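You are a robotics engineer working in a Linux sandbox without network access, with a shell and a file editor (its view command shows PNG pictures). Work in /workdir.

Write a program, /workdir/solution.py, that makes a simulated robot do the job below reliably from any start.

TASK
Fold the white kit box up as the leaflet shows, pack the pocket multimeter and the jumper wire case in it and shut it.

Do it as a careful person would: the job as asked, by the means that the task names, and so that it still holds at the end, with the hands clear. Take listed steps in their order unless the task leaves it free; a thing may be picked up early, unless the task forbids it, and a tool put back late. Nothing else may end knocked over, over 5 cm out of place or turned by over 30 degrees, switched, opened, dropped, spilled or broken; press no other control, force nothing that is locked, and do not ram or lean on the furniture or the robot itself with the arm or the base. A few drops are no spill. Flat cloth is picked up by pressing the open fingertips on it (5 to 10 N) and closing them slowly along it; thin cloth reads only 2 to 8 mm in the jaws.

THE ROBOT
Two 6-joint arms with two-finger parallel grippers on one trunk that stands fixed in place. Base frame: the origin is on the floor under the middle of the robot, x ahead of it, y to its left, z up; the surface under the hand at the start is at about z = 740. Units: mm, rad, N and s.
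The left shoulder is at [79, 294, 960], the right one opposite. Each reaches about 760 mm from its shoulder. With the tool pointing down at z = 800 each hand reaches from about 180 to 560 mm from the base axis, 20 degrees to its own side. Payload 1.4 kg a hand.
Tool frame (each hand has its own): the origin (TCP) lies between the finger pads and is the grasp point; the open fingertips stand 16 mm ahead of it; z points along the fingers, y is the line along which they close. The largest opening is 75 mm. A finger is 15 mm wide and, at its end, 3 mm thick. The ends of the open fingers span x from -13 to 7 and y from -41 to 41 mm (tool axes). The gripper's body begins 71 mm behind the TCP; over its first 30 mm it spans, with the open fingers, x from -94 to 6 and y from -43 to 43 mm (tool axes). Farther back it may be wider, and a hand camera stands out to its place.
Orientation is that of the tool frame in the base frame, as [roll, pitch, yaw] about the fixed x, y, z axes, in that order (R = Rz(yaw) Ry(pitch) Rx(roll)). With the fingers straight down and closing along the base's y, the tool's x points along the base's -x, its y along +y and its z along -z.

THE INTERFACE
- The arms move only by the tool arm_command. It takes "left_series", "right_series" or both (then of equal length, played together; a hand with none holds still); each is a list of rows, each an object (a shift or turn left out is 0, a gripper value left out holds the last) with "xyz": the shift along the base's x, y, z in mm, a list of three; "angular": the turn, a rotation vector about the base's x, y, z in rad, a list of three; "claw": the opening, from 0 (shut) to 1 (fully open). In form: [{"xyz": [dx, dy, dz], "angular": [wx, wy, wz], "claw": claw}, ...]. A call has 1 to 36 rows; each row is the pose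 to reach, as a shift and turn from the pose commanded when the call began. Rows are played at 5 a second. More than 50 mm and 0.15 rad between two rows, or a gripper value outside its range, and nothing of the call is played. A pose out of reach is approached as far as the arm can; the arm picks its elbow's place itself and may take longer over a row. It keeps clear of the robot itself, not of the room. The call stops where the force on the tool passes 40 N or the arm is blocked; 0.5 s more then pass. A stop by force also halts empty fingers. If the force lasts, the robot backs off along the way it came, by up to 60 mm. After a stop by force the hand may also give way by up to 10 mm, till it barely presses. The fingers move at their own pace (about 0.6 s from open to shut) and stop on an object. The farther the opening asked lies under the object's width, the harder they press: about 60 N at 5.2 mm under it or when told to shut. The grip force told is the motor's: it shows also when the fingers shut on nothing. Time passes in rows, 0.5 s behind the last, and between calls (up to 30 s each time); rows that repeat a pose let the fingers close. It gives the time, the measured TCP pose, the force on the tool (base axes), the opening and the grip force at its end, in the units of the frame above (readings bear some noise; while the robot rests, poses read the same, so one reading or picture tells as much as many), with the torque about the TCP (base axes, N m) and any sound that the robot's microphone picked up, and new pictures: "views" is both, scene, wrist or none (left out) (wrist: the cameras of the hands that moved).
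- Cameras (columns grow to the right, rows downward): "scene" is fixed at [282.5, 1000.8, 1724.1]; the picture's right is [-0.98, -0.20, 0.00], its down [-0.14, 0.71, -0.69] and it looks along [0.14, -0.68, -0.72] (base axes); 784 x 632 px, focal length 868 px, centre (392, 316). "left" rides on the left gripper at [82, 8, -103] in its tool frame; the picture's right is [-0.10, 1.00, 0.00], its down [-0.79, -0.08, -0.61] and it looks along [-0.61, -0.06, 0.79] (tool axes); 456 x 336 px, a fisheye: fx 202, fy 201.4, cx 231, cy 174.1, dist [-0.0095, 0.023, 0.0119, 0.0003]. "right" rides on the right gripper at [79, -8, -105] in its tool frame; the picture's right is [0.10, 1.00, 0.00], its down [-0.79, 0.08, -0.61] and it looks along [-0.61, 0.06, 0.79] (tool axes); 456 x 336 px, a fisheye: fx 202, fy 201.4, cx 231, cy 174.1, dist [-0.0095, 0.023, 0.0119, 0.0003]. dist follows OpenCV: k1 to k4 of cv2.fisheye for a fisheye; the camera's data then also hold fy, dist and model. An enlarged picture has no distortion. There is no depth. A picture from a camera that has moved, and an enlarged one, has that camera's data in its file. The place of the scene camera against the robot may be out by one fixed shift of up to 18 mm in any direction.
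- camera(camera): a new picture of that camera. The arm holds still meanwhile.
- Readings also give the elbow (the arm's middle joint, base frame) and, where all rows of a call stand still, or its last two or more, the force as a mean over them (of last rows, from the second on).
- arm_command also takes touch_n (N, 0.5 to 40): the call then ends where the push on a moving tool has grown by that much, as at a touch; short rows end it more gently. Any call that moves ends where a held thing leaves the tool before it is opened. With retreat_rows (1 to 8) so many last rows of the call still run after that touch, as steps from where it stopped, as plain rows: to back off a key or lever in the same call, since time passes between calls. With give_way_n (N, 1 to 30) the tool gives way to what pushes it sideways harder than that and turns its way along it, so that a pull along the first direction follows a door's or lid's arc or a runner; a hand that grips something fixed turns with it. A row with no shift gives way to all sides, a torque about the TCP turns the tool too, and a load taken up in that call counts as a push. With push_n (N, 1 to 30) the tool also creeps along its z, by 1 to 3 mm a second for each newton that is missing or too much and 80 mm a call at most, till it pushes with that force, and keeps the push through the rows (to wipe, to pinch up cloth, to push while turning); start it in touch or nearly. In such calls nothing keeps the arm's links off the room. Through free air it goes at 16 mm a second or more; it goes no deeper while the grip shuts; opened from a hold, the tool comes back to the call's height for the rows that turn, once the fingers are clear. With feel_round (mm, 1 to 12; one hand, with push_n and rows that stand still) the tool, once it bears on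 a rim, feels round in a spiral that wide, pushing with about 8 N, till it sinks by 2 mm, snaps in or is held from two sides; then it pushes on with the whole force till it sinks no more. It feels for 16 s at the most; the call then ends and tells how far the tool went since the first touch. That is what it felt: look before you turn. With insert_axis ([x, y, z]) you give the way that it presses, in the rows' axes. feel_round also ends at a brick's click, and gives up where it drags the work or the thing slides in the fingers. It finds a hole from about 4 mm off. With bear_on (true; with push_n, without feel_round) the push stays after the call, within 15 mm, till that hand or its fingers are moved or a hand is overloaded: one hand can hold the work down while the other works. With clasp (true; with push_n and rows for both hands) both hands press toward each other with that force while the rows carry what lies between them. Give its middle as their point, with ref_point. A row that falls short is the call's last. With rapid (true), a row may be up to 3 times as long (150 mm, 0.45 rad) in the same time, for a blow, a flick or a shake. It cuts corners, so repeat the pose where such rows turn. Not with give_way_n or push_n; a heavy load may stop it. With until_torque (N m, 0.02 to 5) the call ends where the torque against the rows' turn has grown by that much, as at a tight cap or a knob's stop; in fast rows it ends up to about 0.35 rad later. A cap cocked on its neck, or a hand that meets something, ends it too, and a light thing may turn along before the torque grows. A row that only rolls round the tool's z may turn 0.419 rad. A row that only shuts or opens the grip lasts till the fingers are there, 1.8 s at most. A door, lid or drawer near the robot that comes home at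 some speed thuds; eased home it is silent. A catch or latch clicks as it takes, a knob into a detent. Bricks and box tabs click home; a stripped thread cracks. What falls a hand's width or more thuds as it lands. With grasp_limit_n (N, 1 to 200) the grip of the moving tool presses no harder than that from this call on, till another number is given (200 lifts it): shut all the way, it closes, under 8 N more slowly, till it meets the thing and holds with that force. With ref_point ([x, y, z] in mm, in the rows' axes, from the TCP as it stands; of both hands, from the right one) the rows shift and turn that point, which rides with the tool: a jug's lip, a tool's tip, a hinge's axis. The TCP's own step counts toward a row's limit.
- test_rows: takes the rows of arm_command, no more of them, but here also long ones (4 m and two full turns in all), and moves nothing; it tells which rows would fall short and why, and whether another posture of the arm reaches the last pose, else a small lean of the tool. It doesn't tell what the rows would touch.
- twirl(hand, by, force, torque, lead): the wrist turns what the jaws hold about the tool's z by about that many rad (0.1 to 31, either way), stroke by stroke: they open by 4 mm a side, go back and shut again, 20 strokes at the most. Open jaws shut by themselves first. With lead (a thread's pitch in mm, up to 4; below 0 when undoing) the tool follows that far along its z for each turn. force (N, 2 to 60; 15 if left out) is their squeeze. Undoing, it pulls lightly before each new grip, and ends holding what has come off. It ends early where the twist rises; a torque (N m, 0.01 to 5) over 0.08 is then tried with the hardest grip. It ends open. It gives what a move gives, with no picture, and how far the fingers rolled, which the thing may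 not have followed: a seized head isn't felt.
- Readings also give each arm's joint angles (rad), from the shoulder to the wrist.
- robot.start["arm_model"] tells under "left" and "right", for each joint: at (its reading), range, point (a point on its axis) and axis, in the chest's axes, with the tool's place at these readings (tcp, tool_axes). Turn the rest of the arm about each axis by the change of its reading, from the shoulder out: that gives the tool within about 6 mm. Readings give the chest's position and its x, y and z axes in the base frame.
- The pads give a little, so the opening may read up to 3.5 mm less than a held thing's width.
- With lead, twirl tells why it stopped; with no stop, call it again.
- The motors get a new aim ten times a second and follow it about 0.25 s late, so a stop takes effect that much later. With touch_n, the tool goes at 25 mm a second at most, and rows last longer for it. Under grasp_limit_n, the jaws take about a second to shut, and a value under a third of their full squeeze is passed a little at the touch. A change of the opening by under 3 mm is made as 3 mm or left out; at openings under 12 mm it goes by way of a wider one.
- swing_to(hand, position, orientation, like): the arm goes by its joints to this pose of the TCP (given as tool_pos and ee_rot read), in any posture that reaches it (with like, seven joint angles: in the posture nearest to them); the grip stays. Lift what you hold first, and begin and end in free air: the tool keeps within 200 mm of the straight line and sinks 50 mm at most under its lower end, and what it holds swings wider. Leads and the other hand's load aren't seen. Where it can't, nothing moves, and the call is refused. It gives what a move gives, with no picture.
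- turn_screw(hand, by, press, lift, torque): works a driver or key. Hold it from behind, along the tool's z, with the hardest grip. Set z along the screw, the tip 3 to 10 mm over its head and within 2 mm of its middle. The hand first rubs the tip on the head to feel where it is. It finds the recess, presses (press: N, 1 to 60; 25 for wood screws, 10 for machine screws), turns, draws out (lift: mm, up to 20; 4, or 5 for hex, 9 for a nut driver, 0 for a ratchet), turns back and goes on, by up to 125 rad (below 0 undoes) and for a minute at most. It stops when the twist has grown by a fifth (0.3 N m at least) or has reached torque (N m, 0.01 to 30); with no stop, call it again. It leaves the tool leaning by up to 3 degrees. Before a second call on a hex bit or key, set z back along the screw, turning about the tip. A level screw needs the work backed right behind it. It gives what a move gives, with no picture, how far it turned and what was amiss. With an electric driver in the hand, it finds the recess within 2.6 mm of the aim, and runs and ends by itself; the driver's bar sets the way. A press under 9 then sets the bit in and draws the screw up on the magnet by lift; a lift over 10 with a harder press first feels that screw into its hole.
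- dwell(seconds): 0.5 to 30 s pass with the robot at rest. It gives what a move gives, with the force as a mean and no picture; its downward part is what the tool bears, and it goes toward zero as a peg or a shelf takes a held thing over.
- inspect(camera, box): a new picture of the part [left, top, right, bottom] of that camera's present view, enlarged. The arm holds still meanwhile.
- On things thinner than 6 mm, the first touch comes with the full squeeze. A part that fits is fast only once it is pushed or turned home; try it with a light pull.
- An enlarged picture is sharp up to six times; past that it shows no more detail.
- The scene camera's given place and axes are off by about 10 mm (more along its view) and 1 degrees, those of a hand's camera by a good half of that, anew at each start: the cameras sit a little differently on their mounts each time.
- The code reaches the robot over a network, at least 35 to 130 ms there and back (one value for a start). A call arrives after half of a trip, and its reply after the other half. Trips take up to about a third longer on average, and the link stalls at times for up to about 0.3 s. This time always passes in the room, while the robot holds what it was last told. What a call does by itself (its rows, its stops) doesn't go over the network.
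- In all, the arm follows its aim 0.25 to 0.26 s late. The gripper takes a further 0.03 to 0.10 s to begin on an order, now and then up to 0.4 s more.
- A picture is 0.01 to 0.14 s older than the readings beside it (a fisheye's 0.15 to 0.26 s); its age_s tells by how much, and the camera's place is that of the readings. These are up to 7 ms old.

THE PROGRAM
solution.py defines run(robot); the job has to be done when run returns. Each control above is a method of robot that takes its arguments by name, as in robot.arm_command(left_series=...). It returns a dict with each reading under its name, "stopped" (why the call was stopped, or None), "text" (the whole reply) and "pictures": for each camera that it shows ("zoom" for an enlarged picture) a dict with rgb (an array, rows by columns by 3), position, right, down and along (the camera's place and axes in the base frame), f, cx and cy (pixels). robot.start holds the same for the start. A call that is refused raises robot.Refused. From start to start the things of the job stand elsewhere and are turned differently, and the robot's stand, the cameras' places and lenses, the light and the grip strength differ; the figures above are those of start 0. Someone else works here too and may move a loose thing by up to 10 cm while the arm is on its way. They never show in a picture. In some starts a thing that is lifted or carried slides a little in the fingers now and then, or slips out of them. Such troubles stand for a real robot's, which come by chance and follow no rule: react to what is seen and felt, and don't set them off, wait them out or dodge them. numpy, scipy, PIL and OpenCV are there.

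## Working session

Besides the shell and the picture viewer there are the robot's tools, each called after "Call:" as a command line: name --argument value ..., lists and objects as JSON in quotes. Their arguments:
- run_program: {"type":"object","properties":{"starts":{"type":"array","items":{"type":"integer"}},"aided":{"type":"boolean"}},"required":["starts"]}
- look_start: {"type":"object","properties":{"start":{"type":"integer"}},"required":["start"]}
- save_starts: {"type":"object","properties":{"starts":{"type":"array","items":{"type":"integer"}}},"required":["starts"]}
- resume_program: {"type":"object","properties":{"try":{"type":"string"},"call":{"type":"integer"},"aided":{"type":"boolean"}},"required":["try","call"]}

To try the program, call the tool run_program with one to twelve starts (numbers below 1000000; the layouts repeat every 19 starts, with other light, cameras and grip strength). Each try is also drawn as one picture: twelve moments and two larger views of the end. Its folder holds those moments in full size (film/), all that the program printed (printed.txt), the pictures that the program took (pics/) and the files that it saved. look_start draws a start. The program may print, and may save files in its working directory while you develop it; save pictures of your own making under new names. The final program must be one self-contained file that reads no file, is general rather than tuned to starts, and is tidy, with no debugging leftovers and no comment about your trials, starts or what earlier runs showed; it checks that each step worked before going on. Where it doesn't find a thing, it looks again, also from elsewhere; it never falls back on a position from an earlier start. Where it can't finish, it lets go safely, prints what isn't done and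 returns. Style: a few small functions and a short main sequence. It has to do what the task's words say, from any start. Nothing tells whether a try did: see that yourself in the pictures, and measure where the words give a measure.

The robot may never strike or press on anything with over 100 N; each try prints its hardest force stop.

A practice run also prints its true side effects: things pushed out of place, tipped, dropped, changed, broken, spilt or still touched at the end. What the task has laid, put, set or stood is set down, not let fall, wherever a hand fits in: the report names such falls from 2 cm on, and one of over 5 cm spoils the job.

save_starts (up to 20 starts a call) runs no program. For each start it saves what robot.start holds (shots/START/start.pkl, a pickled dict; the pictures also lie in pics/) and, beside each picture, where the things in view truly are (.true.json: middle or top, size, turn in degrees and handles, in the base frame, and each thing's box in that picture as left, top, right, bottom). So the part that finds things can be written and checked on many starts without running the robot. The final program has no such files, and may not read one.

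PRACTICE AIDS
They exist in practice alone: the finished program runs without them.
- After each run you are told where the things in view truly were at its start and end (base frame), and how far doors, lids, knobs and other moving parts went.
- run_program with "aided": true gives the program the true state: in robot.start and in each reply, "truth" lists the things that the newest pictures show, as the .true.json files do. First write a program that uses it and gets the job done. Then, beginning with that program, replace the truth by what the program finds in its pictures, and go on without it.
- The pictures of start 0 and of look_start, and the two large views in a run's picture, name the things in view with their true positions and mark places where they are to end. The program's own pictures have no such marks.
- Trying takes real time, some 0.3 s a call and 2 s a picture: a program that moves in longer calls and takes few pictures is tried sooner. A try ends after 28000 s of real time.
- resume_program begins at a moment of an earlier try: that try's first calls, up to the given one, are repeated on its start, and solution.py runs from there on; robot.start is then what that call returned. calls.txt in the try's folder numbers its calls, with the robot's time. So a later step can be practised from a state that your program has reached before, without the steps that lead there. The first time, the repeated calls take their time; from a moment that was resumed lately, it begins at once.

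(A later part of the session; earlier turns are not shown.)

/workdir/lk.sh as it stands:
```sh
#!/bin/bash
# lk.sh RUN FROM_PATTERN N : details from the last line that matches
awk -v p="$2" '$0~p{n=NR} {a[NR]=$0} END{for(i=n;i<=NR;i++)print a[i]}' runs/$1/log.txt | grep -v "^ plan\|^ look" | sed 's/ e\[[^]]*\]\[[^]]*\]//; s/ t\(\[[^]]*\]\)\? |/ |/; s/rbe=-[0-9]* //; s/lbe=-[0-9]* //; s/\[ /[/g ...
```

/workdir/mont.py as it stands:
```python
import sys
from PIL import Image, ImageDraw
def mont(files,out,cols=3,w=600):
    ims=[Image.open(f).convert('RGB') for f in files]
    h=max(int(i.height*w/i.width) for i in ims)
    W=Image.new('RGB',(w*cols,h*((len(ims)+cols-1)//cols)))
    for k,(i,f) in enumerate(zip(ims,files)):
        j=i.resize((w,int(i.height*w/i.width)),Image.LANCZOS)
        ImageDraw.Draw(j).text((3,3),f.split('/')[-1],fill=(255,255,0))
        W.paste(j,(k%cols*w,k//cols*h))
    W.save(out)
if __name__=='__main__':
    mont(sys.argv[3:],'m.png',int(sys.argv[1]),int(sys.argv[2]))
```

```bash
cd /workdir; cat src/e_packing.py src/f_job.py; cat dev/aid.py; cat dev/x_nip2.py; cat dev/ed.py
```

```text
# ---------------------------------------------------------------- packing and shutting

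SLOTS = {'pocket multimeter': (42, 4, CARD), 'jumper wire case': (-42, 4, CARD)}
ITEM_SOLE = np.array([(x, y, 0) for x in (-28, 0, 28) for y in np.linspace(-58, 58, 7)])


def gap(blocks, points):
    return min([block.gaps(np.pad(points, ((0, 0), (0, 1)))).min() for block in blocks], default=np.inf)


def taking(frame, flip, tilt, along, cant=0):
    """The step in which the open jaws stand astride a thing's width, tilted along its length and canted across it."""
    axes = (frame @ turn(X, tilt) @ turn(Y, cant) @ turn(Z, 90 * flip) @ turn(Y, 180))[:3, :3]
    return Step(pose(axes, apply(frame, (0, along, 4 + abs(tilt) / 8 + abs(cant) / 2)) - axes @ TIP), WIDEST)


def low_way(rig, name, take, put):
    """Steps that carry an item no higher than it must go to clear what lies on its way."""
    blocks = rig.box.blocks() + [block for block in rig.things.values() if block.name != name]
    sole = apply(inverse(take.pose) @ rig.things[name].frame, ITEM_SOLE * (1.3, 1.1, 1))
    way = [chain('right', q)[0] for q in np.linspace(joints_for('right', take.pose), joints_for('right', put.pose), 16)]
    way = [shift(0, 0, take.pose[2, 3] - T[2, 3]) @ T for T in way]
    rises = [next((rise for rise in (18, 40) if gap(blocks, apply(T, sole) + rise * Z) > 11), 70) for T in way]
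    return [Step(T, 0).lifted(max(rises[max(k - 1, 0):k + 2])) for k, T in enumerate(way)]


def bear(rig, name, steps, pace):
    """Lead the held item through the steps, but stop as soon as it is lost."""
    arm = rig.arms['right']
    for _ in range(3):
        steps = rig.play('right', steps, pace=pace)
        if arm.width < ITEM_SIZES[name][0] - 8:
            rig.things[name] = item_at(name, on_table(*arm.pose[:2, 3], heading(rig.things[name].frame)))
            raise Failed(f'the {name} slipped out')
        if not steps:
            return
    raise Failed(f'the {name} is held up')


def slid(rig, item, face):
    """How a held item has moved in the jaws since they showed this face. Both are given in the tool's frame."""
    picture = Picture(rig, 'right')
    picture.frame = rig.arms['right'].mount
    frames = [item.frame @ shift(0, 0, rise) @ turn(X, pitch) for rise in range(-16, 9, 2) for pitch in range(-30, 31, 3)]
    found = recognise(item, face, picture, frames, 30) or item
    debug(' slid', (inverse(item.frame) @ found.frame)[:3, 3], np.degrees(rotvec((inverse(item.frame) @ found.frame)[:3, :3])))
    return found.frame @ inverse(item.frame)


def pick_up(rig, name, take):
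    """Grip an item. Returns it in the tool's frame, with the face that it shows to the camera there."""
    arm, item = rig.arms['right'], rig.things[name]
    rig.move('right', [take.back(70), take.back(30)], pace=20, squeeze=FIRM)
    rig.settle('right', 1.5)
    rig.move('right', [take], pace=8)
    if abs(rig.grip('right', 0, 30) - ITEM_SIZES[name][0]) > 5:
        raise Failed(f'the jaws missed the {name}')
    peek(rig, 'taken', 'right')
    arm.trim *= 0
    picture, held = Picture(rig, 'right'), item._replace(frame=inverse(take.pose) @ item.frame)
    picture.frame = arm.mount
    return held, face_of(held, picture)


def set_down(rig, name, put):
    loose = put._replace(width=ITEM_SIZES[name][0] + 10)
    bear(rig, name, [put.lifted(12)], 15)
    rig.settle('right', 1.5)
    bear(rig, name, [put.lifted(-2)._replace(force=-2 * Z)], 4)
    peek(rig, 'down', 'right')
    rig.grip('right', loose.width)
    rig.move('right', [loose.back(70)], pace=20)


def transfer(rig, name, goals):
    """Pick an item up and set it down at one of the goals, which are pairs of cost and frame."""
    def taking_room(way):
        take = taking(rig.things[name].frame, *way)
        return rig.alone('right', [take, take.back(70)], but=[name])

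    def putting_room(put):
        return rig.alone('right', [put.lifted(70), put._replace(width=ITEM_SIZES[name][0] + 10)], but=[name])

    ways = [(abs(tilt) / 4 + along / 4 + abs(cant), (flip, tilt, along * -np.sign(tilt), cant))
            for flip in (1, -1) for tilt in (0, 15, -15, 30, -30, 45, -45, 55, -55) for along in (0, 25, 38)[:3 if tilt else 1]
            for cant in (0, 6, -6, 12, -12)]
    rooms = {way: taking_room(way) for _, way in ways}
    options = [(cost + extra, (goal, way)) for cost, way in ways if rooms[way] > -2 for extra, goal in goals]
    goal, way = best_of('carry the ' + name, options, lambda c: min(rooms[c[1]], putting_room(taking(c[0], *c[1][:3]))))
    rig.worker = 'right'
    rig.park('left')
    rig.travel('right', taking(rig.things[name].frame, *way).back(70))
    rig.astray.add(name)
    picture = Picture(rig, 'right')
    if not spot(rig, name, picture) or taking_room(way) < -2:
        raise Failed(f'the {name} is not where it was')
    rig.faces[name] = face_of(rig.things[name], picture)
    take, put = taking(rig.things[name].frame, *way), taking(goal, *way[:3])._replace(width=0)
    held, face = pick_up(rig, name, take)
    bear(rig, name, low_way(rig, name, take, put), 25)
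    peek(rig, 'carried', 'right')
    level = put._replace(pose=put.pose @ inverse(slid(rig, held, face)))
    set_down(rig, name, level if putting_room(level) > 0 else put.moved(level.pose[:3, 3] - put.pose[:3, 3]))
    rig.things[name] = item_at(name, goal)
    seek(rig, name)


def set_aside(rig, name, boxes):
    """Put an item where the right hand reaches it well, clear of the box in each of these places."""
    blocks = sum((box.blocks() for box in boxes), [block for block in rig.things.values() if block.name != name])
    spots = sorted(itertools.product(range(280, 541, 20), range(-400, -179, 20), range(0, 180, 45)),
                   key=lambda spot: np.hypot(spot[0] - 380, spot[1] + 260))
    free = (spot for spot in spots for sole in [apply(on_table(*spot), ITEM_SOLE)]
            if on_top(rig.table, sole).min() > 12 and gap(blocks, sole + 2 * Z) > 32)
    transfer(rig, name, [(k / 4, on_table(x, y, yaw + turned))
                         for k, (x, y, yaw) in enumerate(itertools.islice(free, 12)) for turned in (0, 180)])


def pack(rig, name):
    try:
        transfer(rig, name, [(0, rig.box.frame @ shift(*SLOTS[name]) @ turn(Z, yaw)) for yaw in (0, 180)])
    except NoRoom:
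        set_aside(rig, name, [rig.box])


def pushing(box, axes, wall, lid, radius):
    """The step in which a finger's back bears on the lid from behind."""
    frame = box.folded({'back wall': wall, 'lid': lid}).frames['lid']
    if wall + lid >= 90:
        return touching(axes, apply(frame, (0, 128.7 + radius, 0)), frame[:3, 2])
    corner = apply(frame, (0, 283, 0))
    return touching(axes, corner - (153 - radius) * Z + 3 * box.frame[:3, 1], -box.frame[:3, 1])


def horn_at(box, tilt, roll, x, depth=8):
    """The step in which the shut fingers lie over the front wall's inner edge, as a ramp for the flap."""
    axes = pointing(heading(box.frame) - 90, tilt, roll)
    under = np.array([-1.5, -np.sign(axes[2, 1]) * (3.2 + depth * 0.22), 16 - depth])
    return Step(pose(axes, apply(box.frame, (x, -73.9, 51.5)) - axes @ under), 0)


def shut_lid(rig, name):
    """The left hand swings the lid over and presses it down, while the right one guides its flap in."""
    def horning(choice):
        horn, outward = horn_at(rig.box, *choice), -6 * rig.box.frame[:3, 1]
        return [horn.moved(30 * Z - outward), horn.moved(-outward)], [horn._replace(force=-2 * Z), horn.back(40)]

    def closing(choice):
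        box, (roll, lean) = rig.box, choice
        wall, lid = box.angles['back wall'], box.angles[name]

        def at(wall, lid):
            share = np.clip((wall + lid - 100) / 50, 0, 1)
            return pushing(box, pointing(heading(box.frame) + 90, lean * share, roll), wall, lid, 125 - 20 * share)

        first = at(wall, lid).moved(22 * box.frame[:3, 1])
        up = [at(angle, lid) for angle in np.linspace(wall, 90, 5)]
        return [first.lifted(50), first], up + [at(90, angle) for angle in np.linspace(lid, 68, 8)], [at(90, 78), at(90, 90)]

    def room(choice):
        horn, (coming, over, down) = horning(choice[0])[1], closing(choice[1])
        return min(rig.clearance('left', (coming + over)[::2] + down, moving=['back wall'], mate=rig.arms['right'].bulk(horn)),
                   rig.alone('right', horn))

    options = [(tilt - 30 + abs(x) / 8 + (lean - 25) / 3, ((tilt, flip, x), (roll, lean))) for tilt, flip, x, roll, lean
               in itertools.product((30, 35), (90, -90), (0, -25, 25), (90, -90), (25, 35))]
    choice = best_of('shut the lid', options, room)
    coming, (horn, withdrawn) = approach(rig, 'right', horning, choice[0])
    rig.move('right', coming, pace=8, squeeze=FIRM)
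    rig.settle('right')
    rig.move('right', [horn], pace=3)
    peek(rig, 'horn', 'right')
    coming, over, (almost, shut) = approach(rig, 'left', closing, choice[1])
    ahead = -rig.box.frame[:3, 1]
    rig.move('left', coming, pace=15, squeeze=FIRM)
    rig.move('left', over, pace=12)
    peek(rig, 'over', 'left')
    for force in (2, 5, 8, 12):
        rig.move('left', [almost._replace(force=force * (ahead / 4 - Z))], pace=8, rest=2)
    peek(rig, 'pressed', 'left')
    rig.move('left', [shut._replace(force=8 * (ahead / 3 - Z))], pace=8)
    rig.move('right', [withdrawn], pace=5)
    peek(rig, 'out', 'left')
    rig.park('right')
    rig.move('left', [shut._replace(force=12 * (ahead / 3 - Z))], pace=8)
    rig.wait(6)
    rig.move('left', [shut], pace=10)
    rig.move('left', [shut.lifted(12)], pace=4)
    rig.move('left', [shut.lifted(90)], pace=10)
    rig.belief.expect({'back wall': 88, name: 93}, 3)


# ---------------------------------------------------------------- the job

BEST_PLACE = np.array([382, 55, -2])  # where both arms reach all round the box
TRIES = 5


def station(rig):
    """The best place for the box that has the table under it and keeps clear of the leaflet, and how much better it is."""
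    box = Box(pose(), rig.box.angles)
    rim = edge_points(box, slice(None, None, 8))
    borne = [(x, y, 0) for x in (-85, 85) for y in (-70, 70)] + [
        apply(box.crease(name), (edge.depth + 18, 0, edge.alongs[1])) for name, edge in EDGES.items() if box.angles[name] < 15]

    def cost(place):
        frame = on_table(*place)
        lacks = -on_top(rig.table, apply(frame, borne)).min(), 22 - gap([rig.things['leaflet']], apply(frame, rim))
        return np.linalg.norm((place - BEST_PLACE) * (1, 0.7, 3)) + 4 * np.maximum(lacks, 0).sum()

    best = min(BEST_PLACE + np.mgrid[-40:61:5, -30:31:15, -14:11:2].reshape(3, -1).T, key=cost)
    return on_table(*best), cost(rig.belief.mean[PLACE_PART]) - cost(best)


def route(rig, goal):
    """The box at places along a way to the goal that keeps clear of the leaflet."""
    start, shares = rig.box.frame, np.linspace(0, 1, 9)
    routes = [(bow / 5 + abs(power - 1), [
        Box(pose(blend(start, goal, s ** power)[:3, :3], blend(start, goal, s)[:3, 3] - bow * np.sin(np.pi * s) * X),
            rig.box.angles) for s in shares]) for bow in (0, 25, 50) for power in (1, 0.5, 2)]
    return max(routes, key=lambda r: min(gap([rig.things['leaflet']], edge_points(box)) - r[0] for box in r[1][1:]))[1]


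def carry(rig, walls, way):
    """Take the box by a standing wall and slide it along the way."""
    def steps(choice):
        wall, grasp = choice
        held = [grasp.astride(box.crease(wall), box.angles[wall], 27, 0) for box in [rig.box] + way[1:]]
        opened, loose = (step._replace(width=30) for step in (held[0], held[-1]))
        return [opened.back(50), opened], held[1:], [loose, loose.back(50)]

    def room(choice):
        coming, _, leaving = steps(choice)
        return min(rig.alone(choice[1].hand, part, box=box, moving=[choice[0]])
                   for part, box in ((coming, way[0]), (leaving, way[-1])))

    options = [(cost, (wall, grasp)) for wall in walls for cost, grasp in grasps(HANDS, (-35, 0, 35), (0, 15, 25, 35))]
    choice = best_of('move the box', options, room)
    hand = choice[1].hand
    rig.park(other(hand))
    coming, held, leaving = approach(rig, hand, steps, choice)
    rig.move(hand, coming, pace=15)
    grip_card(rig, hand)
    rig.move(hand, held, pace=15, rest=1)
    release(rig, hand, leaving)
    rig.belief.reset(PLACE_PART, (*way[-1].frame[:2, 3], heading(way[-1].frame)), (5, 5, 2))
    overview(rig)


def bring_near(rig):
    """Once a wall stands to take it by, slide the box to where it is best worked on. Items in its way go aside."""
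    walls = [name for name in ('right side', 'left side') if rig.box.angles[name] > 70]
    goal, gain = station(rig)
    if walls and gain > 16:
        way = route(rig, goal)
        for name in ITEM_SIZES:
            sole = apply(rig.things[name].frame, ITEM_SOLE) + 2 * Z
            if not packed(rig, name) and min(gap(box.blocks(), sole) - margin for box, margin in zip(way[1:], [8] * 7 + [25])) < 0:
                set_aside(rig, name, way)
                debug_done(rig, 'aside ' + name)
        carry(rig, walls, way)
        debug_done(rig, 'carried')


def packed(rig, name):
    """Whether an item lies in its half of the box, clear of where the lid's flap and wings come down."""
    sole = apply(inverse(rig.box.frame) @ rig.things[name].frame, ITEM_SOLE)
    return (np.abs(sole - SLOTS[name])[:, :2] < (44, 72)).all()


def withdraw(rig):
    """Lower a held item, open the jaws and take both hands off the work."""
    for hand, arm in rig.arms.items():
        if arm.step.width == 0 and arm.width > 40:
            rig.play(hand, [Step(arm.pose, 0).lifted(TABLE + 22 - arm.pose[2, 3])], pace=8, rest=2)
        if arm.pose[2, 3] < TABLE + 90:
            loose = Step(arm.pose, min(max(arm.width + 14, arm.step.width), WIDEST))
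            rig.play(hand, [loose], rest=2)
            rig.play(hand, [loose.back(35), loose.back(35).lifted(40)], pace=15)


def achieve(rig, name, done, action, *arguments):
    """Do a step, and look at what has come of it, until it is done. done is told how often it has been repeated."""
    for attempt in range(TRIES):
        if done(max(attempt - 1, 0)):
            return
        try:
            bring_near(rig)
            action(rig, name, *arguments)
        except (Failed, rig.robot.Refused) as trouble:
            print(f'Trying again, as {trouble}.')
            withdraw(rig)
        picture = overview(rig, [name] if name in PANELS else [])
        for item in ITEM_SIZES:
            if item in rig.astray or gone(rig, item, picture):
                seek(rig, item)
        debug_done(rig, action.__name__ + ' ' + name)
    if not done(TRIES - 1):
        raise Failed(f'the {name} is not in its place')


def fold(rig, name, least, action, *arguments):
    """Fold a crease to some angle at least. One that will not go that far may stay a little short of it."""
    achieve(rig, name, lambda repeats: rig.box.angles[name] > least - 2 * repeats, action, *arguments)


def stand_up(rig, name, least, action, *arguments):
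    fold(rig, name, 19, nip)
    fold(rig, name, least, action, *arguments)


def fold_up(rig):
    sides = ['right side', 'left side']
    for name in sides if rig.box.frame[0, 3] < 400 else sides[::-1]:
        stand_up(rig, name, 83, bend, 153, 20)
    for name in ('right front ear', 'left front ear'):
        fold(rig, name, 83, fold_ear)
    achieve(rig, 'wall top', lambda repeats: front_edge_height(rig.box) > 13 - repeats, nip)
    fold(rig, 'front wall', 35, raise_front)
    achieve(rig, 'front wall', lambda _: rig.clicks and rig.box.angles['front wall'] > 80, lock_front)
    for name in ('left back ear', 'right back ear'):
        fold(rig, name, 83, fold_ear)
    for name in ('right lid wing', 'left lid wing'):
        stand_up(rig, name, 87, bend, 165, 8)
    stand_up(rig, 'lid flap', 68, bend_flap)
    fold(rig, 'back wall', 15, raise_lid)


def pack_up(rig):
    for name in SLOTS:
        achieve(rig, name, lambda _: packed(rig, name), pack)


def shut_up(rig):
    achieve(rig, 'lid', lambda _: rig.box.angles['back wall'] + rig.box.angles['lid'] > 176, shut_lid)


STAGES = (('finding the things', survey), ('folding the box up', fold_up), ('packing it', pack_up), ('shutting it', shut_up))


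def run(robot):
    rig = Rig(robot)
    for number, (_, stage) in enumerate(STAGES):
        try:
            stage(rig)
        except (Failed, robot.Refused) as trouble:
            print(f'Stopped, as {trouble}. Not done:', ', '.join(name for name, _ in STAGES[number:]))
            with contextlib.suppress(Failed, robot.Refused):
                withdraw(rig)
            break
    else:
        print('The box is folded up, packed and shut.')
    for hand in HANDS:
        with contextlib.suppress(Failed, robot.Refused):
            rig.park(hand)
# development harness: builds the namespace from src/*.py and compares with the truth where it is given
import glob,pickle,os,json,time,sys
for f in sorted(glob.glob('/workdir/src/*.py')): exec(compile(open(f).read(),f,'exec'))
np.set_printoptions(suppress=True,precision=1,linewidth=200)
RIG=[None]; QUIET=[' ']; PEEK=[True]; FITS=[]
def fmt(a):
    if isinstance(a,(float,np.floating)): return round(float(a),1)
    if isinstance(a,tuple): return tuple(fmt(x) for x in a)
    if isinstance(a,dict): return {k:fmt(v) for k,v in a.items()}
    return a
def debug(*a):
    line=' '.join(str(fmt(x)) for x in a)
    if line[0] not in QUIET and not BATCH[0]: print(line,flush=True)
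    if LOGFILE[0]: open(LOGFILE[0],'a').write(line+'\n')
LOGFILE=[None]; BATCH=[False]
_print=print
def print(*a,**k):
    if LOGFILE[0] and not k: open(LOGFILE[0],'a').write('PRINT '+' '.join(map(str,a))+'\n')
    _print(*a,**k)
def describe(o):
    if isinstance(o,np.ndarray) and o.shape==(4,4): return f'@{o[0,3]:.0f},{o[1,3]:.0f},{heading(o):.0f}'
    if isinstance(o,Step): return f"z{np.round(o.pose[:3,2],2).tolist()} x{np.round(o.pose[:3,0],2).tolist()}".replace(' ','')
    if isinstance(o,tuple): return ' '.join(str(describe(x)) for x in o)
    return fmt(o)
TRUTH={}; HIDE=[]
def true_box(reply):
    new={t['name'].replace('white kit box','').strip() or 'base':t for t in reply.get('truth') or []}
    TRUTH.update(new)
    if 'base' not in TRUTH: return None
    ang={k:t['now'] for k,t in TRUTH.items() if 'now' in t}
    b=TRUTH['base']; x0=np.r_[b['centre'][:2],b['yaw']]
    flat=Box(pose(),ang)
    loc=[];tgt=[]
    for k,t in new.items():
        if 'pivot' in t:
            a=flat.crease(k); loc.append((a[:3,3],a[:3,2])); tgt.append(t['pivot'])
    def res(x):
        B=on_table(*x); out=[x[:2]-x0[:2],[(x[2]-x0[2])*.7]]
        for (p,a),t in zip(loc,tgt): out.append(np.cross(apply(B,p)-t,B[:3,:3]@a))
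        return np.concatenate(out)
    return Box(on_table(*least_squares(res,x0).x),ang)
SHORT=lambda k:''.join(w[0] for w in k.split())+('' if k!='lid flap' else 'p')
LONG={SHORT(k):k for k in PANELS}
def place_of(box): return f"{box.frame[0,3]:.0f},{box.frame[1,3]:.0f},{heading(box.frame):.1f}"
def show(box): return place_of(box)+' '+' '.join(f'{SHORT(k)}={v:.0f}' for k,v in box.angles.items() if abs(v)>1)
def off(rig,box):
    "truth where it differs from the belief"
    if box is None: return ''
    d=inverse(rig.box.frame)@box.frame
    return f"| d{d[0,3]:.0f},{d[1,3]:.0f},{heading(d):.1f} "+(f"z{TRUTH['base']['centre'][2]} " if TRUTH['base']['centre'][2]>742 else '')+' '.join(f'{SHORT(k)}={v:.0f}' for k,v in box.angles.items() if abs(v-rig.box.angles[k])>2.5)
def debug_reply(rig,reply):
    rig.reply=reply
    for l in reply['text'].split('\n'):
        if not re.match('left|right|chest|time|stop',l): debug('TEXT',l[:150])
RES=[]
def debug_fit(picture,pixels,fitting,surprise,res):
    RES.append((fitting.mean(),np.median(np.abs(res)),surprise))
    FITS.append(f'{fitting.sum()}/{len(fitting)}s{surprise:.0f}')
    if LOGFILE[0] and hasattr(picture,'number'):
        im=cv2.resize(picture.rgb,None,fx=2,fy=2).astype('u1')[...,::-1].copy()
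        for p,f in zip(pixels,fitting): cv2.circle(im,tuple(np.int32((2*p+.5)*8)),10,(255,0,0) if f else (0,0,255),-1,cv2.LINE_AA,3)
        cv2.imwrite(f'fit{picture.number:03d}.jpg',im)
def fits():
    s=' '.join(FITS); FITS.clear(); return s
def debug_look(rig,picture): debug(' look',picture.number,fits(),show(rig.box),off(rig,rig.seen))
_init=Picture.__init__
def _picture(self,rig,hand):
    robot=rig.robot
    class Spy:
        def camera(s,**k):
            r=robot.camera(**k); rig.seen=true_box(r); return r
        def dwell(s,**k): return robot.dwell(**k)
    rig.robot=Spy()
    try: _init(self,rig,hand)
    finally: rig.robot=robot
    rig.shots=self.number=getattr(rig,'shots',0)+1
    if LOGFILE[0]: pickle.dump(({**vars(self),'rgb':self.rgb.astype('f2')},dump(rig),rig.seen and (rig.seen.frame,rig.seen.angles)),open(f'shot{self.number:03d}.pkl','wb'))
Picture.__init__=_picture
def peek(rig,tag,hand):
    box=true_box(rig.robot.camera(camera=hand)) if PEEK[0] and TRUTH and tag[0]!=' ' else None
    a=rig.arms[hand]; B=inverse(rig.box.frame); e=B[:3,:3]@(a.pose[:3,3]-a.step.pose[:3,3]); de=np.degrees(B[:3,:3]@rotvec(a.pose[:3,:3]@a.step.pose[:3,:3].T))
    s=f"{hand[0]} {apply(B@a.pose,(5,a.width/2,16))}{apply(B@a.pose,(5,-a.width/2,16))} e{e}{de} w{a.width} F{np.round(rig.reply[hand+'_contact_force']).astype(int)} t{np.round(np.degrees(a.trim)).astype(int) if a.trim.any() else ''}"
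    debug(f" [{rig.reply['time_s']}]",tag,' '.join(s.split()),off(rig,box))
def key(r): return '/workdir/dev/states/'+'_'.join(f'{v:.1f}' for v in [r['time_s'],*r['left_tool_pos'],*r['right_tool_pos'],*r['left_ee_rot'][:0]])+'.pkl'
def nums(f): return np.array(os.path.basename(f)[:-4].split('_'),float)
def dump(rig):
    D={k:v for k,v in vars(rig).items() if k not in('robot','arms','belief','things','seen','reply')}
    return D,{h:{**vars(a),'step':tuple(a.step)} for h,a in rig.arms.items()},(rig.belief.mean,rig.belief.spread),{k:tuple(b) for k,b in rig.things.items()},TRUTH
def restore(rig,S):
    vars(rig).update(S[0]); rig.belief.update(*S[2]); rig.things={k:Block(*b) for k,b in S[3].items()}; TRUTH.update(S[4])
    for h,a in S[1].items(): vars(rig.arms[h]).update(a); rig.arms[h].step=Step(*a['step'])
def debug_done(rig,what):
    "a checkpoint"
    debug(f"[{rig.reply['time_s']}] #{getattr(rig,'shots',0)}",what,fits(),'>',*[f'{SHORT(k)}={v:.0f}' for k,v in rig.box.angles.items() if abs(v-LAST.get(k,0))>2.5],place_of(rig.box),off(rig,getattr(rig,'seen',None)))
    LAST.update(rig.box.angles)
    if LOGFILE[0]: pickle.dump(dump(rig),open(key(rig.reply),'wb'))
    if LOGFILE[0] and STOP and STOP[0] in what:
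        STOP[1]-=1
        if STOP[1]<=0: raise Enough
class Enough(Exception): pass
STOP=[]
_Rig,_run=Rig,run
def job(rig):
    global Rig,STAGES
    Rig=lambda robot: rig; keep=STAGES
    def first(rig):
        if rig.table is None: survey(rig); debug_done(rig,'survey')
    STAGES=(('finding the things',first),)+STAGES[1:]
    try: _run(rig.robot)
    finally: Rig,STAGES=_Rig,keep
def go(robot,stop=None,count=1,f=None,batch=False):
    BATCH[0]=batch
    if stop: STOP[:]=[stop,count]
    try: (f or job)(begin(robot))
    except Enough: pass
    except Failed as e: print('FAILED',e)
LAST={}
def begin(robot):
    rig=Rig(robot); RIG[0]=rig; rig.reply=robot.start; LOGFILE[0]='log.txt'
    if robot.start['time_s']>0:
        near=[f for f in sorted(glob.glob('/workdir/dev/states/*.pkl'),key=os.path.getmtime) if (np.abs(nums(f)-nums(key(robot.start)))<[1.5]+[.6]*6).all()]
        restore(rig,pickle.load(open(near[-1],'rb'))); LAST.update(rig.box.angles)
    return rig
def debug_travel(rig,hand,way,room):
    if room<4: rig.clearance(hand,way,working=False); debug('travel',hand,room,rig.tightest)
def debug_plan(what,choice,room_of):
    if choice is not None:
        r=room_of(choice); debug('plan' if r<3 else ' plan',what,describe(choice),r,RIG[0].tightest)

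def debug_stop(rig,hand,reply,part):
    arm=rig.arms[hand]; row=re.search(r'row (\d+)',reply['stopped'] or reply['text']); k=min(int(row[1]),len(part))-1 if row else 0
    q=joints_for(hand,part[k][0]); m=joints_for(hand,arm.reading)
    debug('STOP',reply['time_s'],(reply['stopped'] or '')[11:75],[l[-32:] for l in reply['text'].split('\n') if 'reach' in l],f'{k+1}/{len(part)}','q',np.round(np.degrees(q)).astype(int),'dq',np.round(np.degrees(q-m)).astype(int),'gap',round(np.linalg.norm(part[k][0][:3,3]-arm.reading[:3,3])),'F',np.round(reply[hand+'_contact_force']).astype(int))
def nip_test(rig, name, trial, gap=6, pics=(), calls=((2,8),(11,),(14,),(17,),(20,),(23,),(26,))):
    depth, alongs, hands, *_ = EDGES[name]
    force, squeeze, inward = trial
    width = min(depth + gap + 20, WIDEST - 2)
    pin, level = np.array([depth + gap - width, CARD / 2, 0]), 90 - np.degrees(CARD / width)
    def at(grasp, lean, w, share, push=0):
        crease=rig.box.crease(name)
        s=grasp.step(crease, pin, level + lean, w, 1, -force*Z-push*crease[:3,0])
        return s._replace(at=s.at*(1,1-2*share,1))
    def steps(grasp):
        down = at(grasp,-1,width,.3)
        return [down.lifted(50), down.lifted(8), down.lifted(-5), down], [at(grasp,26,depth+5,0,inward)]
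    grasp = best_of('raise the ' + name, grasps(hands, alongs, (0, 12), 2), lambda g: rig.alone(g.hand, sum(steps(g),[])))
    hand, arm = grasp.hand, rig.arms[grasp.hand]
    rig.park(other(hand))
    (above, near, landing, down), _ = approach(rig, hand, steps, grasp)
    crease = rig.box.crease(name); out=[]
    def note(tag,truth=False):
        C=inverse(crease); tips=sorted([apply(C@arm.pose,(0,s*arm.width/2,16))[:2].round(1).tolist() for s in (1,-1)])
        s=f"{arm.width:.0f}"; t=None
        if truth: t=true_box(rig.robot.camera(camera=hand)); s+=f"({t.angles[name]:.0f})"
        debug(' note',tag,arm.width,rig.reply[hand+'_gripper_force'],tips,np.round(C[:3,:3]@rig.reply[hand+'_contact_force'],1),t and (t.angles[name],apply(C,t.crease(name)[:3,3])[:2]))
        out.append(s)
        if tag in pics: rig.robot.inspect(camera=hand, box=[130,110,330,240])
    rig.move(hand, [above, near], pace=20, rest=1, squeeze=FIRM)
    rig.settle(hand)
    rig.move(hand, [landing], pace=4)
    rig.move(hand, [down], pace=14)
    for _ in range(3):
        before = arm.width
        rig.play(hand, [at(grasp,-1,width-gap,.3,inward)._replace(width=0)], pace=14, rest=2, squeeze=squeeze)
        if before - 1.5 < arm.width or arm.width < width-gap-3: break
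    note(0)
    for leans in calls:
        if arm.width>depth-12:
            rig.play(hand, [at(grasp,l,width-gap,0,inward)._replace(width=0) for l in leans], pace=4); note(leans[-1],True)
    rig.play(hand, [arm.step._replace(width=min(arm.width + 10, WIDEST))], rest=1)
    rig.move(hand, [arm.step.lifted(0), arm.step.lifted(45)], pace=20)
    rig.belief.expect({name:10})
    debug('T',SHORT(name),hand[0],grasp.skew,grasp.flip,trial,*out)
def sub(f,a,b,n=1):
    f={'A':'src/a_geometry.py','B':'src/b_motion.py','V':'src/c_vision.py','D':'src/d_folding.py','P':'src/e_packing.py','J':'src/f_job.py'}.get(f,f)
    s=open(f).read(); assert s.count(a)==n,(f,a,s.count(a)); open(f,'w').write(s.replace(a,b))
def cut(f,a,b,new):
    f={'A':'src/a_geometry.py','B':'src/b_motion.py','V':'src/c_vision.py','D':'src/d_folding.py','P':'src/e_packing.py','J':'src/f_job.py'}.get(f,f)
    s=open(f).read(); i=s.index(a); j=s.index(b,i) if b else len(s); open(f,'w').write(s[:i]+new+s[j:])
A,B,V,D,P,J='ABVDPJ'
```

```bash
cd /workdir; ls runs/089_start5/pics | sed -n 1,400p | awk -F_ '$1>=395 && $1<=430' | tr '\n' ' '; ./lk.sh 089_start5 "raise_front" 45 260
```

```text
401_right.json 401_right.png 408_right.json 408_right.png 413_right.json 413_right.png 416_right.json 416_right.png 427_right.json 427_right.png [797.0] #44 raise_front front wall > fw=43 wt=9 iw=18 385,60,0.7 | d7,-1,0.1 rfe=88 lfe=88
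 [811.0] over r [-45.5 -49.8 32.9][-45.4 -97.9 32.4] w48.1 F[1 -1 4] | d6,1,0.2 fw=90 wt=31 iw=94
 [817.3] squeezed r [-48.1 -71.3 14.7][-48.1 -79.5 14.6] w8.2 F[-3 1 21] | d7,1,0.2 fw=91 wt=58 iw=121
 [829.3] propped l [-9. -62.8 -2.8][-6.3 -69.8 7.3] w12.6 F[0 3 22] | d6,0,0.6 
 [844.5] press r [-9.8 -71.6 42.3][-9.8 -71.6 42.3] w0.0 F[0 0 24] | d5,-1,0.5 ls=92 wt=70 iw=109
 [845.9] push l [-10.8 -63.2 -3. ][-7.4 -72.2 10.1] w16.2 F[-1 2 19] | d5,-1,0.5 ls=92 wt=70 iw=110
 [847.4] push l [-10.4 -61.6 -2.7][-6.2 -72.6 13.6] w20.1 F[0 3 20] | d5,-1,0.5 ls=92 wt=70 iw=110
 [848.7] push l [-10.4 -62. -2.9][-7.3 -70.1 8.9] w14.6 F[0 2 19] | d5,-1,0.5 ls=92 wt=70 iw=108
 [850.2] push l [-9.9 -60.3 -2.7][-5.1 -73.1 16.6] w23.6 F[1 4 19] | d5,-1,0.5 ls=92 wt=70 iw=110
 [851.7] push l [-9.7 -60.7 -2.7][-7. -67.4 7.2] w12.2 F[0 5 20] | d5,-1,0.4 ls=92 wt=70 iw=108
 [859.3] press r [-9. -70.1 40.7][-9. -70.1 40.7] w0.0 F[1 1 26] | d5,-1,0.5 ls=92 fw=89 wt=74 iw=97
 [860.6] push l [-10. -59.8 -2.7][-6.5 -68.8 10.5] w16.3 F[0 3 19] | d5,-1,0.5 ls=92 fw=89 wt=74 iw=98
 [862.1] push l [-8.8 -59.3 -2.2][-4.5 -70.1 14.1] w20.1 F[0 4 19] | d5,-1,0.5 ls=92 fw=89 wt=74 iw=98
 [863.6] push l [-9.2 -59.6 -2.5][-6. -67.6 9.3] w14.6 F[0 6 21] | d5,-1,0.5 ls=92 fw=89 wt=74 iw=98
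 [865.1] push l [-8.4 -58. -2.3][-3.4 -70.7 16.9] w23.6 F[0 5 22] | d5,-2,0.4 ls=92 fw=89 wt=74 iw=98
 [866.5] push l [-7.7 -58.8 -1.9][-5. -65.6 7.9] w12.2 F[0 5 20] | d5,-2,0.4 ls=92 fw=89 wt=74 iw=98
 [874.4] press r [-11.3 -76.7 40.7][-11.3 -76.7 40.7] w0.0 F[0 1 25] | d5,-2,0.5 ls=92 fw=88 wt=76 iw=90
 [875.7] push l [-7.9 -59. -2.1][-4.3 -68.2 11.5] w16.8 F[-1 6 22] | d5,-2,0.5 ls=92 fw=89 wt=78 iw=91
 [877.0] push l [-8.3 -58.6 -2.4][-4. -69.2 13.7] w19.7 F[-1 6 22] | d5,-2,0.5 ls=92 fw=89 wt=78 iw=91
 [878.3] push l [-8. -59.1 -2.1][-4.8 -67.1 9.6] w14.5 F[-1 5 20] | d5,-2,0.5 ls=92 fw=89 wt=78 iw=91
 [879.7] push l [-7.9 -57.5 -2.5][-2.7 -70.6 17.5] w24.5 F[0 6 20] | d5,-2,0.5 ls=92 fw=89 wt=78 iw=91
 [881.4] push l [-7.4 -58.3 -1.8][-4.6 -65.4 8.6] w12.9 F[-1 5 20] | d5,-2,0.4 ls=92 fw=89 wt=78 iw=91
 [890.3] press r [-10.8 -67.5 37.8][-10.8 -67.5 37.8] w0.0 F[-1 0 28] | d5,-3,0.5 ls=92 fw=89 wt=84 iw=81
 [891.8] push l [-8.5 -57.9 -2.5][-4.9 -66.9 10.9] w16.5 F[0 6 20] | d5,-3,0.5 ls=92 fw=89 wt=84 iw=81
 [893.2] push l [-7.2 -57.9 -1.9][-2.9 -68.5 14. ] w19.6 F[0 6 22] | d5,-2,0.5 ls=92 fw=88 wt=84 iw=81
 [894.5] push l [-7.6 -58.4 -2.1][-4.5 -66.3 9.4] w14.3 F[-1 6 20] | d5,-3,0.5 ls=92 fw=89 wt=84 iw=81
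 [895.8] push l [-7.6 -56.8 -2.5][-2.4 -69.9 17.3] w24.3 F[0 5 20] | d5,-3,0.5 ls=92 fw=88 wt=84 iw=81
 [897.3] push l [-6.8 -57.7 -2.1][-4. -64.8 8.3] w12.9 F[0 6 21] | d5,-3,0.5 ls=92 fw=89 wt=84 iw=81
 [907.3] press r [-12.2 -72.5 34.8][-12.2 -72.5 34.8] w0.0 F[2 2 28] | d5,-3,0.5 ls=92 fw=89 wt=89 iw=73
 [908.8] push l [-6.7 -58. -2.2][-3.1 -66.9 10.9] w16.3 F[-1 7 22] | d5,-3,0.5 ls=92 fw=89 wt=89 iw=73
 [910.3] push l [-6.6 -57.4 -2.1][-2.2 -68.5 14.4] w20.4 F[-1 6 20] | d5,-3,0.5 ls=92 fw=89 wt=89 iw=73
 [911.6] push l [-6.5 -57.6 -1.9][-3.2 -65.9 10.1] w15.0 F[-1 6 21] | d5,-3,0.5 ls=92 fw=89 wt=89 iw=73
 [913.1] push l [-7.5 -56.2 -2.5][-2.3 -69.3 17.3] w24.3 F[1 7 21] | d5,-4,0.4 ls=92 fw=89 wt=89 iw=73
 [914.6] push l [-7.3 -56.9 -2.4][-4.4 -64. 8. ] w12.9 F[0 6 20] | d5,-4,0.4 ls=92 fw=88 wt=90 iw=73
 [924.6] press r [-10.2 -79.2 39.1][-10.2 -79.2 39.1] w0.0 F[-2 1 24] | d5,-4,0.4 ls=92 fw=89 wt=92 iw=68
 [926.1] push l [-7.1 -57.3 -2.7][-3.5 -66.3 10.7] w16.5 F[0 6 23] | d5,-4,0.4 ls=92 fw=89 wt=92 iw=68
 [927.4] push l [-6.5 -57. -2.5][-2. -68.2 14.4] w20.7 F[1 7 19] | d5,-4,0.4 ls=92 fw=89 wt=92 iw=68
 [928.9] push l [-6.2 -57.4 -2.1][-3.1 -65.3 9.7] w14.5 F[0 5 21] | d5,-4,0.4 ls=92 fw=89 wt=92 iw=68
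 [930.4] push l [-6.1 -56.7 -2.2][-0.8 -69.9 18. ] w24.7 F[0 6 21] | d5,-4,0.4 ls=92 fw=89 wt=92 iw=68
 [931.9] push l [-5.8 -57.4 -2. ][-3.1 -64.1 7.9] w12.2 F[0 7 21] | d5,-4,0.4 ls=92 fw=89 wt=92 iw=68
[946.1] #48 lock_front front wall > rs=89 fw=50 wt=52 iw=53 385,53,0.5 | d5,-4,-0.1 rfe=88 lfe=88 iw=68
 [968.3] over r [40.3 -53.1 39.2][40.4 -93.7 38.7] w40.6 F[-1 -2 9] | d7,-1,0.8 rs=92 rfe=100 lfe=89 fw=71 wt=42 iw=80
 [974.2] squeezed r [39.7 -65.1 38.1][39.8 -83.6 37.1] w18.5 F[1 -1 28] | d7,-0,0.9 rs=92 rfe=100 fw=84 wt=3 iw=119
PRINT Trying again, as the inner wall did not come down.
[987.8] #50 lock_front front wall > wt=43 iw=50 385,46,0.4 | d6,-2,0.0 rfe=88 lfe=89 wt=25 iw=74
```

```bash
cd /workdir; ls runs/089_start5/pics | tr '\n' ' ' | cut -c1-3000; echo; grep -n "" runs/089_start5/calls.txt | sed -n 405,470p | cut -c1-110
```

```text
000_left.json 000_left.png 000_right.json 000_right.png 000_scene.json 000_scene.png 005_left.json 005_left.png 008_left.json 008_left.png 012_left.json 012_left.png 016_left.json 016_left.png 020_left.json 020_left.png 025_right.json 025_right.png 029_right.json 029_right.png 033_right.json 033_right.png 036_right.json 036_right.png 040_right.json 040_right.png 046_left.json 046_left.png 060_left.json 060_left.png 069_left.json 069_left.png 075_left.json 075_left.png 078_left.json 078_left.png 092_left.json 092_left.png 099_left.json 099_left.png 105_left.json 105_left.png 113_left.json 113_left.png 124_left.json 124_left.png 128_left.json 128_left.png 133_left.json 133_left.png 139_right.json 139_right.png 147_right.json 147_right.png 149_right.json 149_right.png 151_right.json 151_right.png 153_right.json 153_right.png 158_right.json 158_right.png 163_right.json 163_right.png 168_left.json 168_left.png 177_left.json 177_left.png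 180_left.json 180_left.png 196_left.json 196_left.png 201_left.json 201_left.png 206_right.json 206_right.png 218_right.json 218_right.png 223_right.json 223_right.png 226_right.json 226_right.png 238_right.json 238_right.png 246_right.json 246_right.png 251_right.json 251_right.png 259_left.json 259_left.png 272_left.json 272_left.png 275_left.json 275_left.png 280_left.json 280_left.png 288_right.json 288_right.png 296_right.json 296_right.png 303_right.json 303_right.png 306_right.json 306_right.png 314_right.json 314_right.png 320_right.json 320_right.png 329_right.json 329_right.png 335_right.json 335_right.png 342_right.json 342_right.png 347_left.json 347_left.png 356_left.json 356_left.png 363_right.json 363_right.png 376_right.json 376_right.png 382_right.json 382_right.png 387_right.json 387_right.png 391_right.json 391_right.png 401_right.json 401_right.png 408_right.json 408_right.png 413_right.json 413_right.png 416_right.json 416_right.png 427_right.json 427_right.png 433_right.json 433_right.png 436_right.json 436_right.png 439_right.json 439_right.png 443_right.json 443_right.png 447_left.json 447_left.png 452_left.json 452_left.png 457_right.json 457_right.png 463_right.json 463_right.png 465_left.json 465_left.png 467_left.json 467_left.png 469_left.json 469_left.png 471_left.json 471_left.png 473_left.json 473_left.png 479_right.json 479_right.png 481_left.json 481_left.png 483_left.json 483_left.png 485_left.json 485_left.png 487_left.json 487_left.png 489_left.json 489_left.png 496_right.json 496_right.png 498_left.json 498_left.png 500_left.json 500_left.png 502_left.json 502_left.png 504_left.json 504_left.png 506_left.json 506_left.png 513_right.json 513_right.png 515_left.json 515_left.png 517_left.json 517_left.png 519_left.json 519_left.png 521_left.json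 521_left.png 523_left.json 523_left.png 531_right.json 531_right.png 533_left.json 533_left.png 535_left.json 535_left.png 537_left.json 537_left.png 539_left.json 539_left.png 541_left.json 541_left.png 550_right.json 550_right.png 552_left.

405:405 837.3 s dwell
406:406 837.4 s camera
407:407 839.0 s arm_command
408:408 839.8 s arm_command
409:409 840.8 s arm_command
410:410 842.4 s arm_command
411:411 844.5 s arm_command
412:412 844.5 s camera
413:413 845.9 s arm_command
414:414 846.0 s camera
415:415 847.4 s arm_command
416:416 847.5 s camera
417:417 848.7 s arm_command
418:418 848.8 s camera
419:419 850.2 s arm_command
420:420 850.3 s camera
421:421 851.7 s arm_command
422:422 851.8 s camera
423:423 853.6 s arm_command
424:424 854.4 s arm_command
425:425 855.3 s arm_command
426:426 856.9 s arm_command
427:427 859.3 s arm_command
428:428 859.4 s camera
429:429 860.6 s arm_command
430:430 860.7 s camera
431:431 862.1 s arm_command
432:432 862.2 s camera
433:433 863.6 s arm_command
434:434 863.7 s camera
435:435 865.1 s arm_command
436:436 865.1 s camera
437:437 866.5 s arm_command
438:438 866.6 s camera
439:439 868.6 s arm_command
440:440 869.4 s arm_command
441:441 870.4 s arm_command
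442:442 872.0 s arm_command
443:443 874.4 s arm_command
444:444 874.5 s camera
445:445 875.7 s arm_command
446:446 875.8 s camera
447:447 877.0 s arm_command
448:448 877.0 s camera
449:449 878.3 s arm_command
450:450 878.3 s camera
451:451 879.7 s arm_command
452:452 879.8 s camera
453:453 881.4 s arm_command
454:454 881.5 s camera
455:455 883.5 s arm_command
456:456 884.3 s arm_command
457:457 885.3 s arm_command
458:458 886.3 s arm_command
459:459 887.9 s arm_command
460:460 890.3 s arm_command
461:461 890.4 s camera
462:462 891.8 s arm_command
463:463 891.8 s camera
464:464 893.2 s arm_command
465:465 893.3 s camera
466:466 894.5 s arm_command
467:467 894.6 s camera
468:468 895.8 s arm_command
469:469 895.9 s camera
470:470 897.3 s arm_command
```

```bash
cd /workdir; python mont.py 2 900 runs/089_start5/pics/457_right.png runs/089_start5/pics/463_right.png runs/089_start5/pics/467_left.png runs/089_start5/pics/471_left.png; for s in 0 2 6 12 16; do echo S$s; grep -A12 "raise_front" runs/089_start$s/log.txt | grep -E "squeezed|propped|press|push|lock_front" | cut -c1-150; done
```

```text
S0
 [861.7] squeezed r [ 39.5 -74.6 9.6][ 39.5 -82.8 9.7] e[0.8 0.5 0.2][-0.4 -0.7 -0. ] w8.2 F[ 2 3 18] t | d2,1,0.3 fw=91 wt=57 iw=122
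 [872.5] propped l [-51. -63.9 -1.1][-51. -71.6 9.3] e[-1.1 -0.4 -6.7][ 1.6 -0.2 0.4] w12.9 F[ 0 2 18] t | d2,2,0.7 wt=58
 plan press the wall home 0 0 0 -55 25.0 strain
 [886.9] press r [ -9.6 -73. 40.8][ -9.6 -73. 40.8] e[ -5.5 -5.4 -12.2][-1.5 1.3 0.4] w0.0 F[ 0 0 24] t[0 0 0 0 0 0] | d2,1,0.5 rs=90 wt=82 iw=98
S2
 [812.3] squeezed r [ 39.6 -74.1 11.3][ 39.7 -82.7 11.2] e[1.2 0.5 1.7][0.6 0.3 0.4] w8.6 F[ 3 3 18] t | d-0,-1,0.7 fw=90 wt=70 iw=110
 [824.4] propped l [-51.5 -58.8 -1.7][-48.2 -67.7 7.4] e[-3.9 3.1 -6.9][1.3 0.5 0.2] w13.1 F[ 0 4 21] t | d0,2,1.0 wt=70 iw=110
 plan press the wall home -45 0 0 -55 22.2 arm
 [840.4] press r [-53.6 -73.5 40.8][-53.6 -73.5 40.8] e[ -4.6 -6. -12.1][-1.4 0.9 -0.1] w0.0 F[-1 2 23] t[0 0 0 0 0 1] | d0,2,0.5 fw=90 wt=91 iw=89
S6
[884.2] #56 lock_front front wall 93/187s1 233/250s1 235/250s0 > wt=6 iw=22 375,61,-1.5 | d7,-2,-0.4 fw=45 wt=2
 [907.9] squeezed r [ 38.8 -74.9 7.8][ 38.8 -83.2 7.9] e[ 0.2 0.1 -1.6][-0.1 -0.3 -0.1] w8.3 F[-4 -1 17] t | d6,-2,0.3 fw=91 wt=58 iw=121
 [918.9] propped l [-51.5 -62.8 -2.2][-51.5 -70.3 7.8] e[-1.5 0.7 -8. ][ 1.7 0.1 -0.1] w12.5 F[ 0 1 19] t | d6,-0,0.2 
S12
 [717.5] squeezed r [ 39.2 -74.8 10. ][ 39.2 -83. 10. ] e[0.6 0.3 0.5][-0.4 -0.5 -0. ] w8.2 F[ 1 2 17] t | d-4,-0,0.3 fw=91 wt=57 iw=122
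 [728.7] propped l [-50.8 -62.7 -1.7][-50.9 -70.1 8.4] e[-0.9 0.9 -7.5][ 1.4 -0.3 0. ] w12.5 F[-1 1 20] t | d-4,-0,0.6 fw=91 wt=58
 plan press the wall home 0 0 0 -55 25.0 strain
 [743.5] press r [ -8.3 -74.4 43.9][ -8.3 -74.4 43.9] e[-4.2 -6.7 -9. ][-1.9 1.3 0.1] w0.0 F[-2 -2 25] t[0 0 0 0 0 0] | d-4,-1,0.2 wt=70 iw=108
 [744.8] push l [-51.8 -61.5 -1.9][-52. -71.1 11.5] e[-1.7 1.3 -6.2][ 0.7 -0.4 -0.1] w16.5 F[ 0 2 18] t | d-4,-1,0.2 wt=70 iw=109
 [746.2] push l [-52. -60.4 -2. ][-52.1 -71.6 13.9] e[-1.7 1.6 -5.2][ 0.2 0. -0.1] w19.4 F[ 0 2 19] t | d-4,-1,0.2 wt=70 iw=109
S16
 [729.2] squeezed r [ 39.3 -73.9 9.8][ 39.2 -82.1 9.9] e[0.7 1.2 0.4][-0.2 -0.3 -0.1] w8.2 F[-3 -2 17] t | d3,-1,-0.2 fw=91 wt=58 iw=122
 [740.5] propped l [-52.8 -64.2 -0.9][-52.8 -71.7 9.3] e[-2.8 -0.6 -6.7][ 1.4 -0.1 0. ] w12.7 F[ 2 2 20] t | d4,-1,0.3 
 plan press the wall home 0 0 0 -55 22.9 arm
 [755.6] press r [ -9.4 -72.5 43.1][ -9.4 -72.5 43.1] e[-5.4 -4.8 -9.8][-1.6 0.9 0.4] w0.0 F[ 1 1 25] t[0 0 0 0 0 0] | d3,-3,-0.2 wt=70 iw=108
 [757.2] push l [-54. -64.7 -0.9][-54. -73.7 11.6] e[-2.9 -0.4 -5.7][ 0.7 0.3 -0.1] w15.4 F[ 0 1 20] t | d3,-3,-0.2 wt=70 iw=108
```

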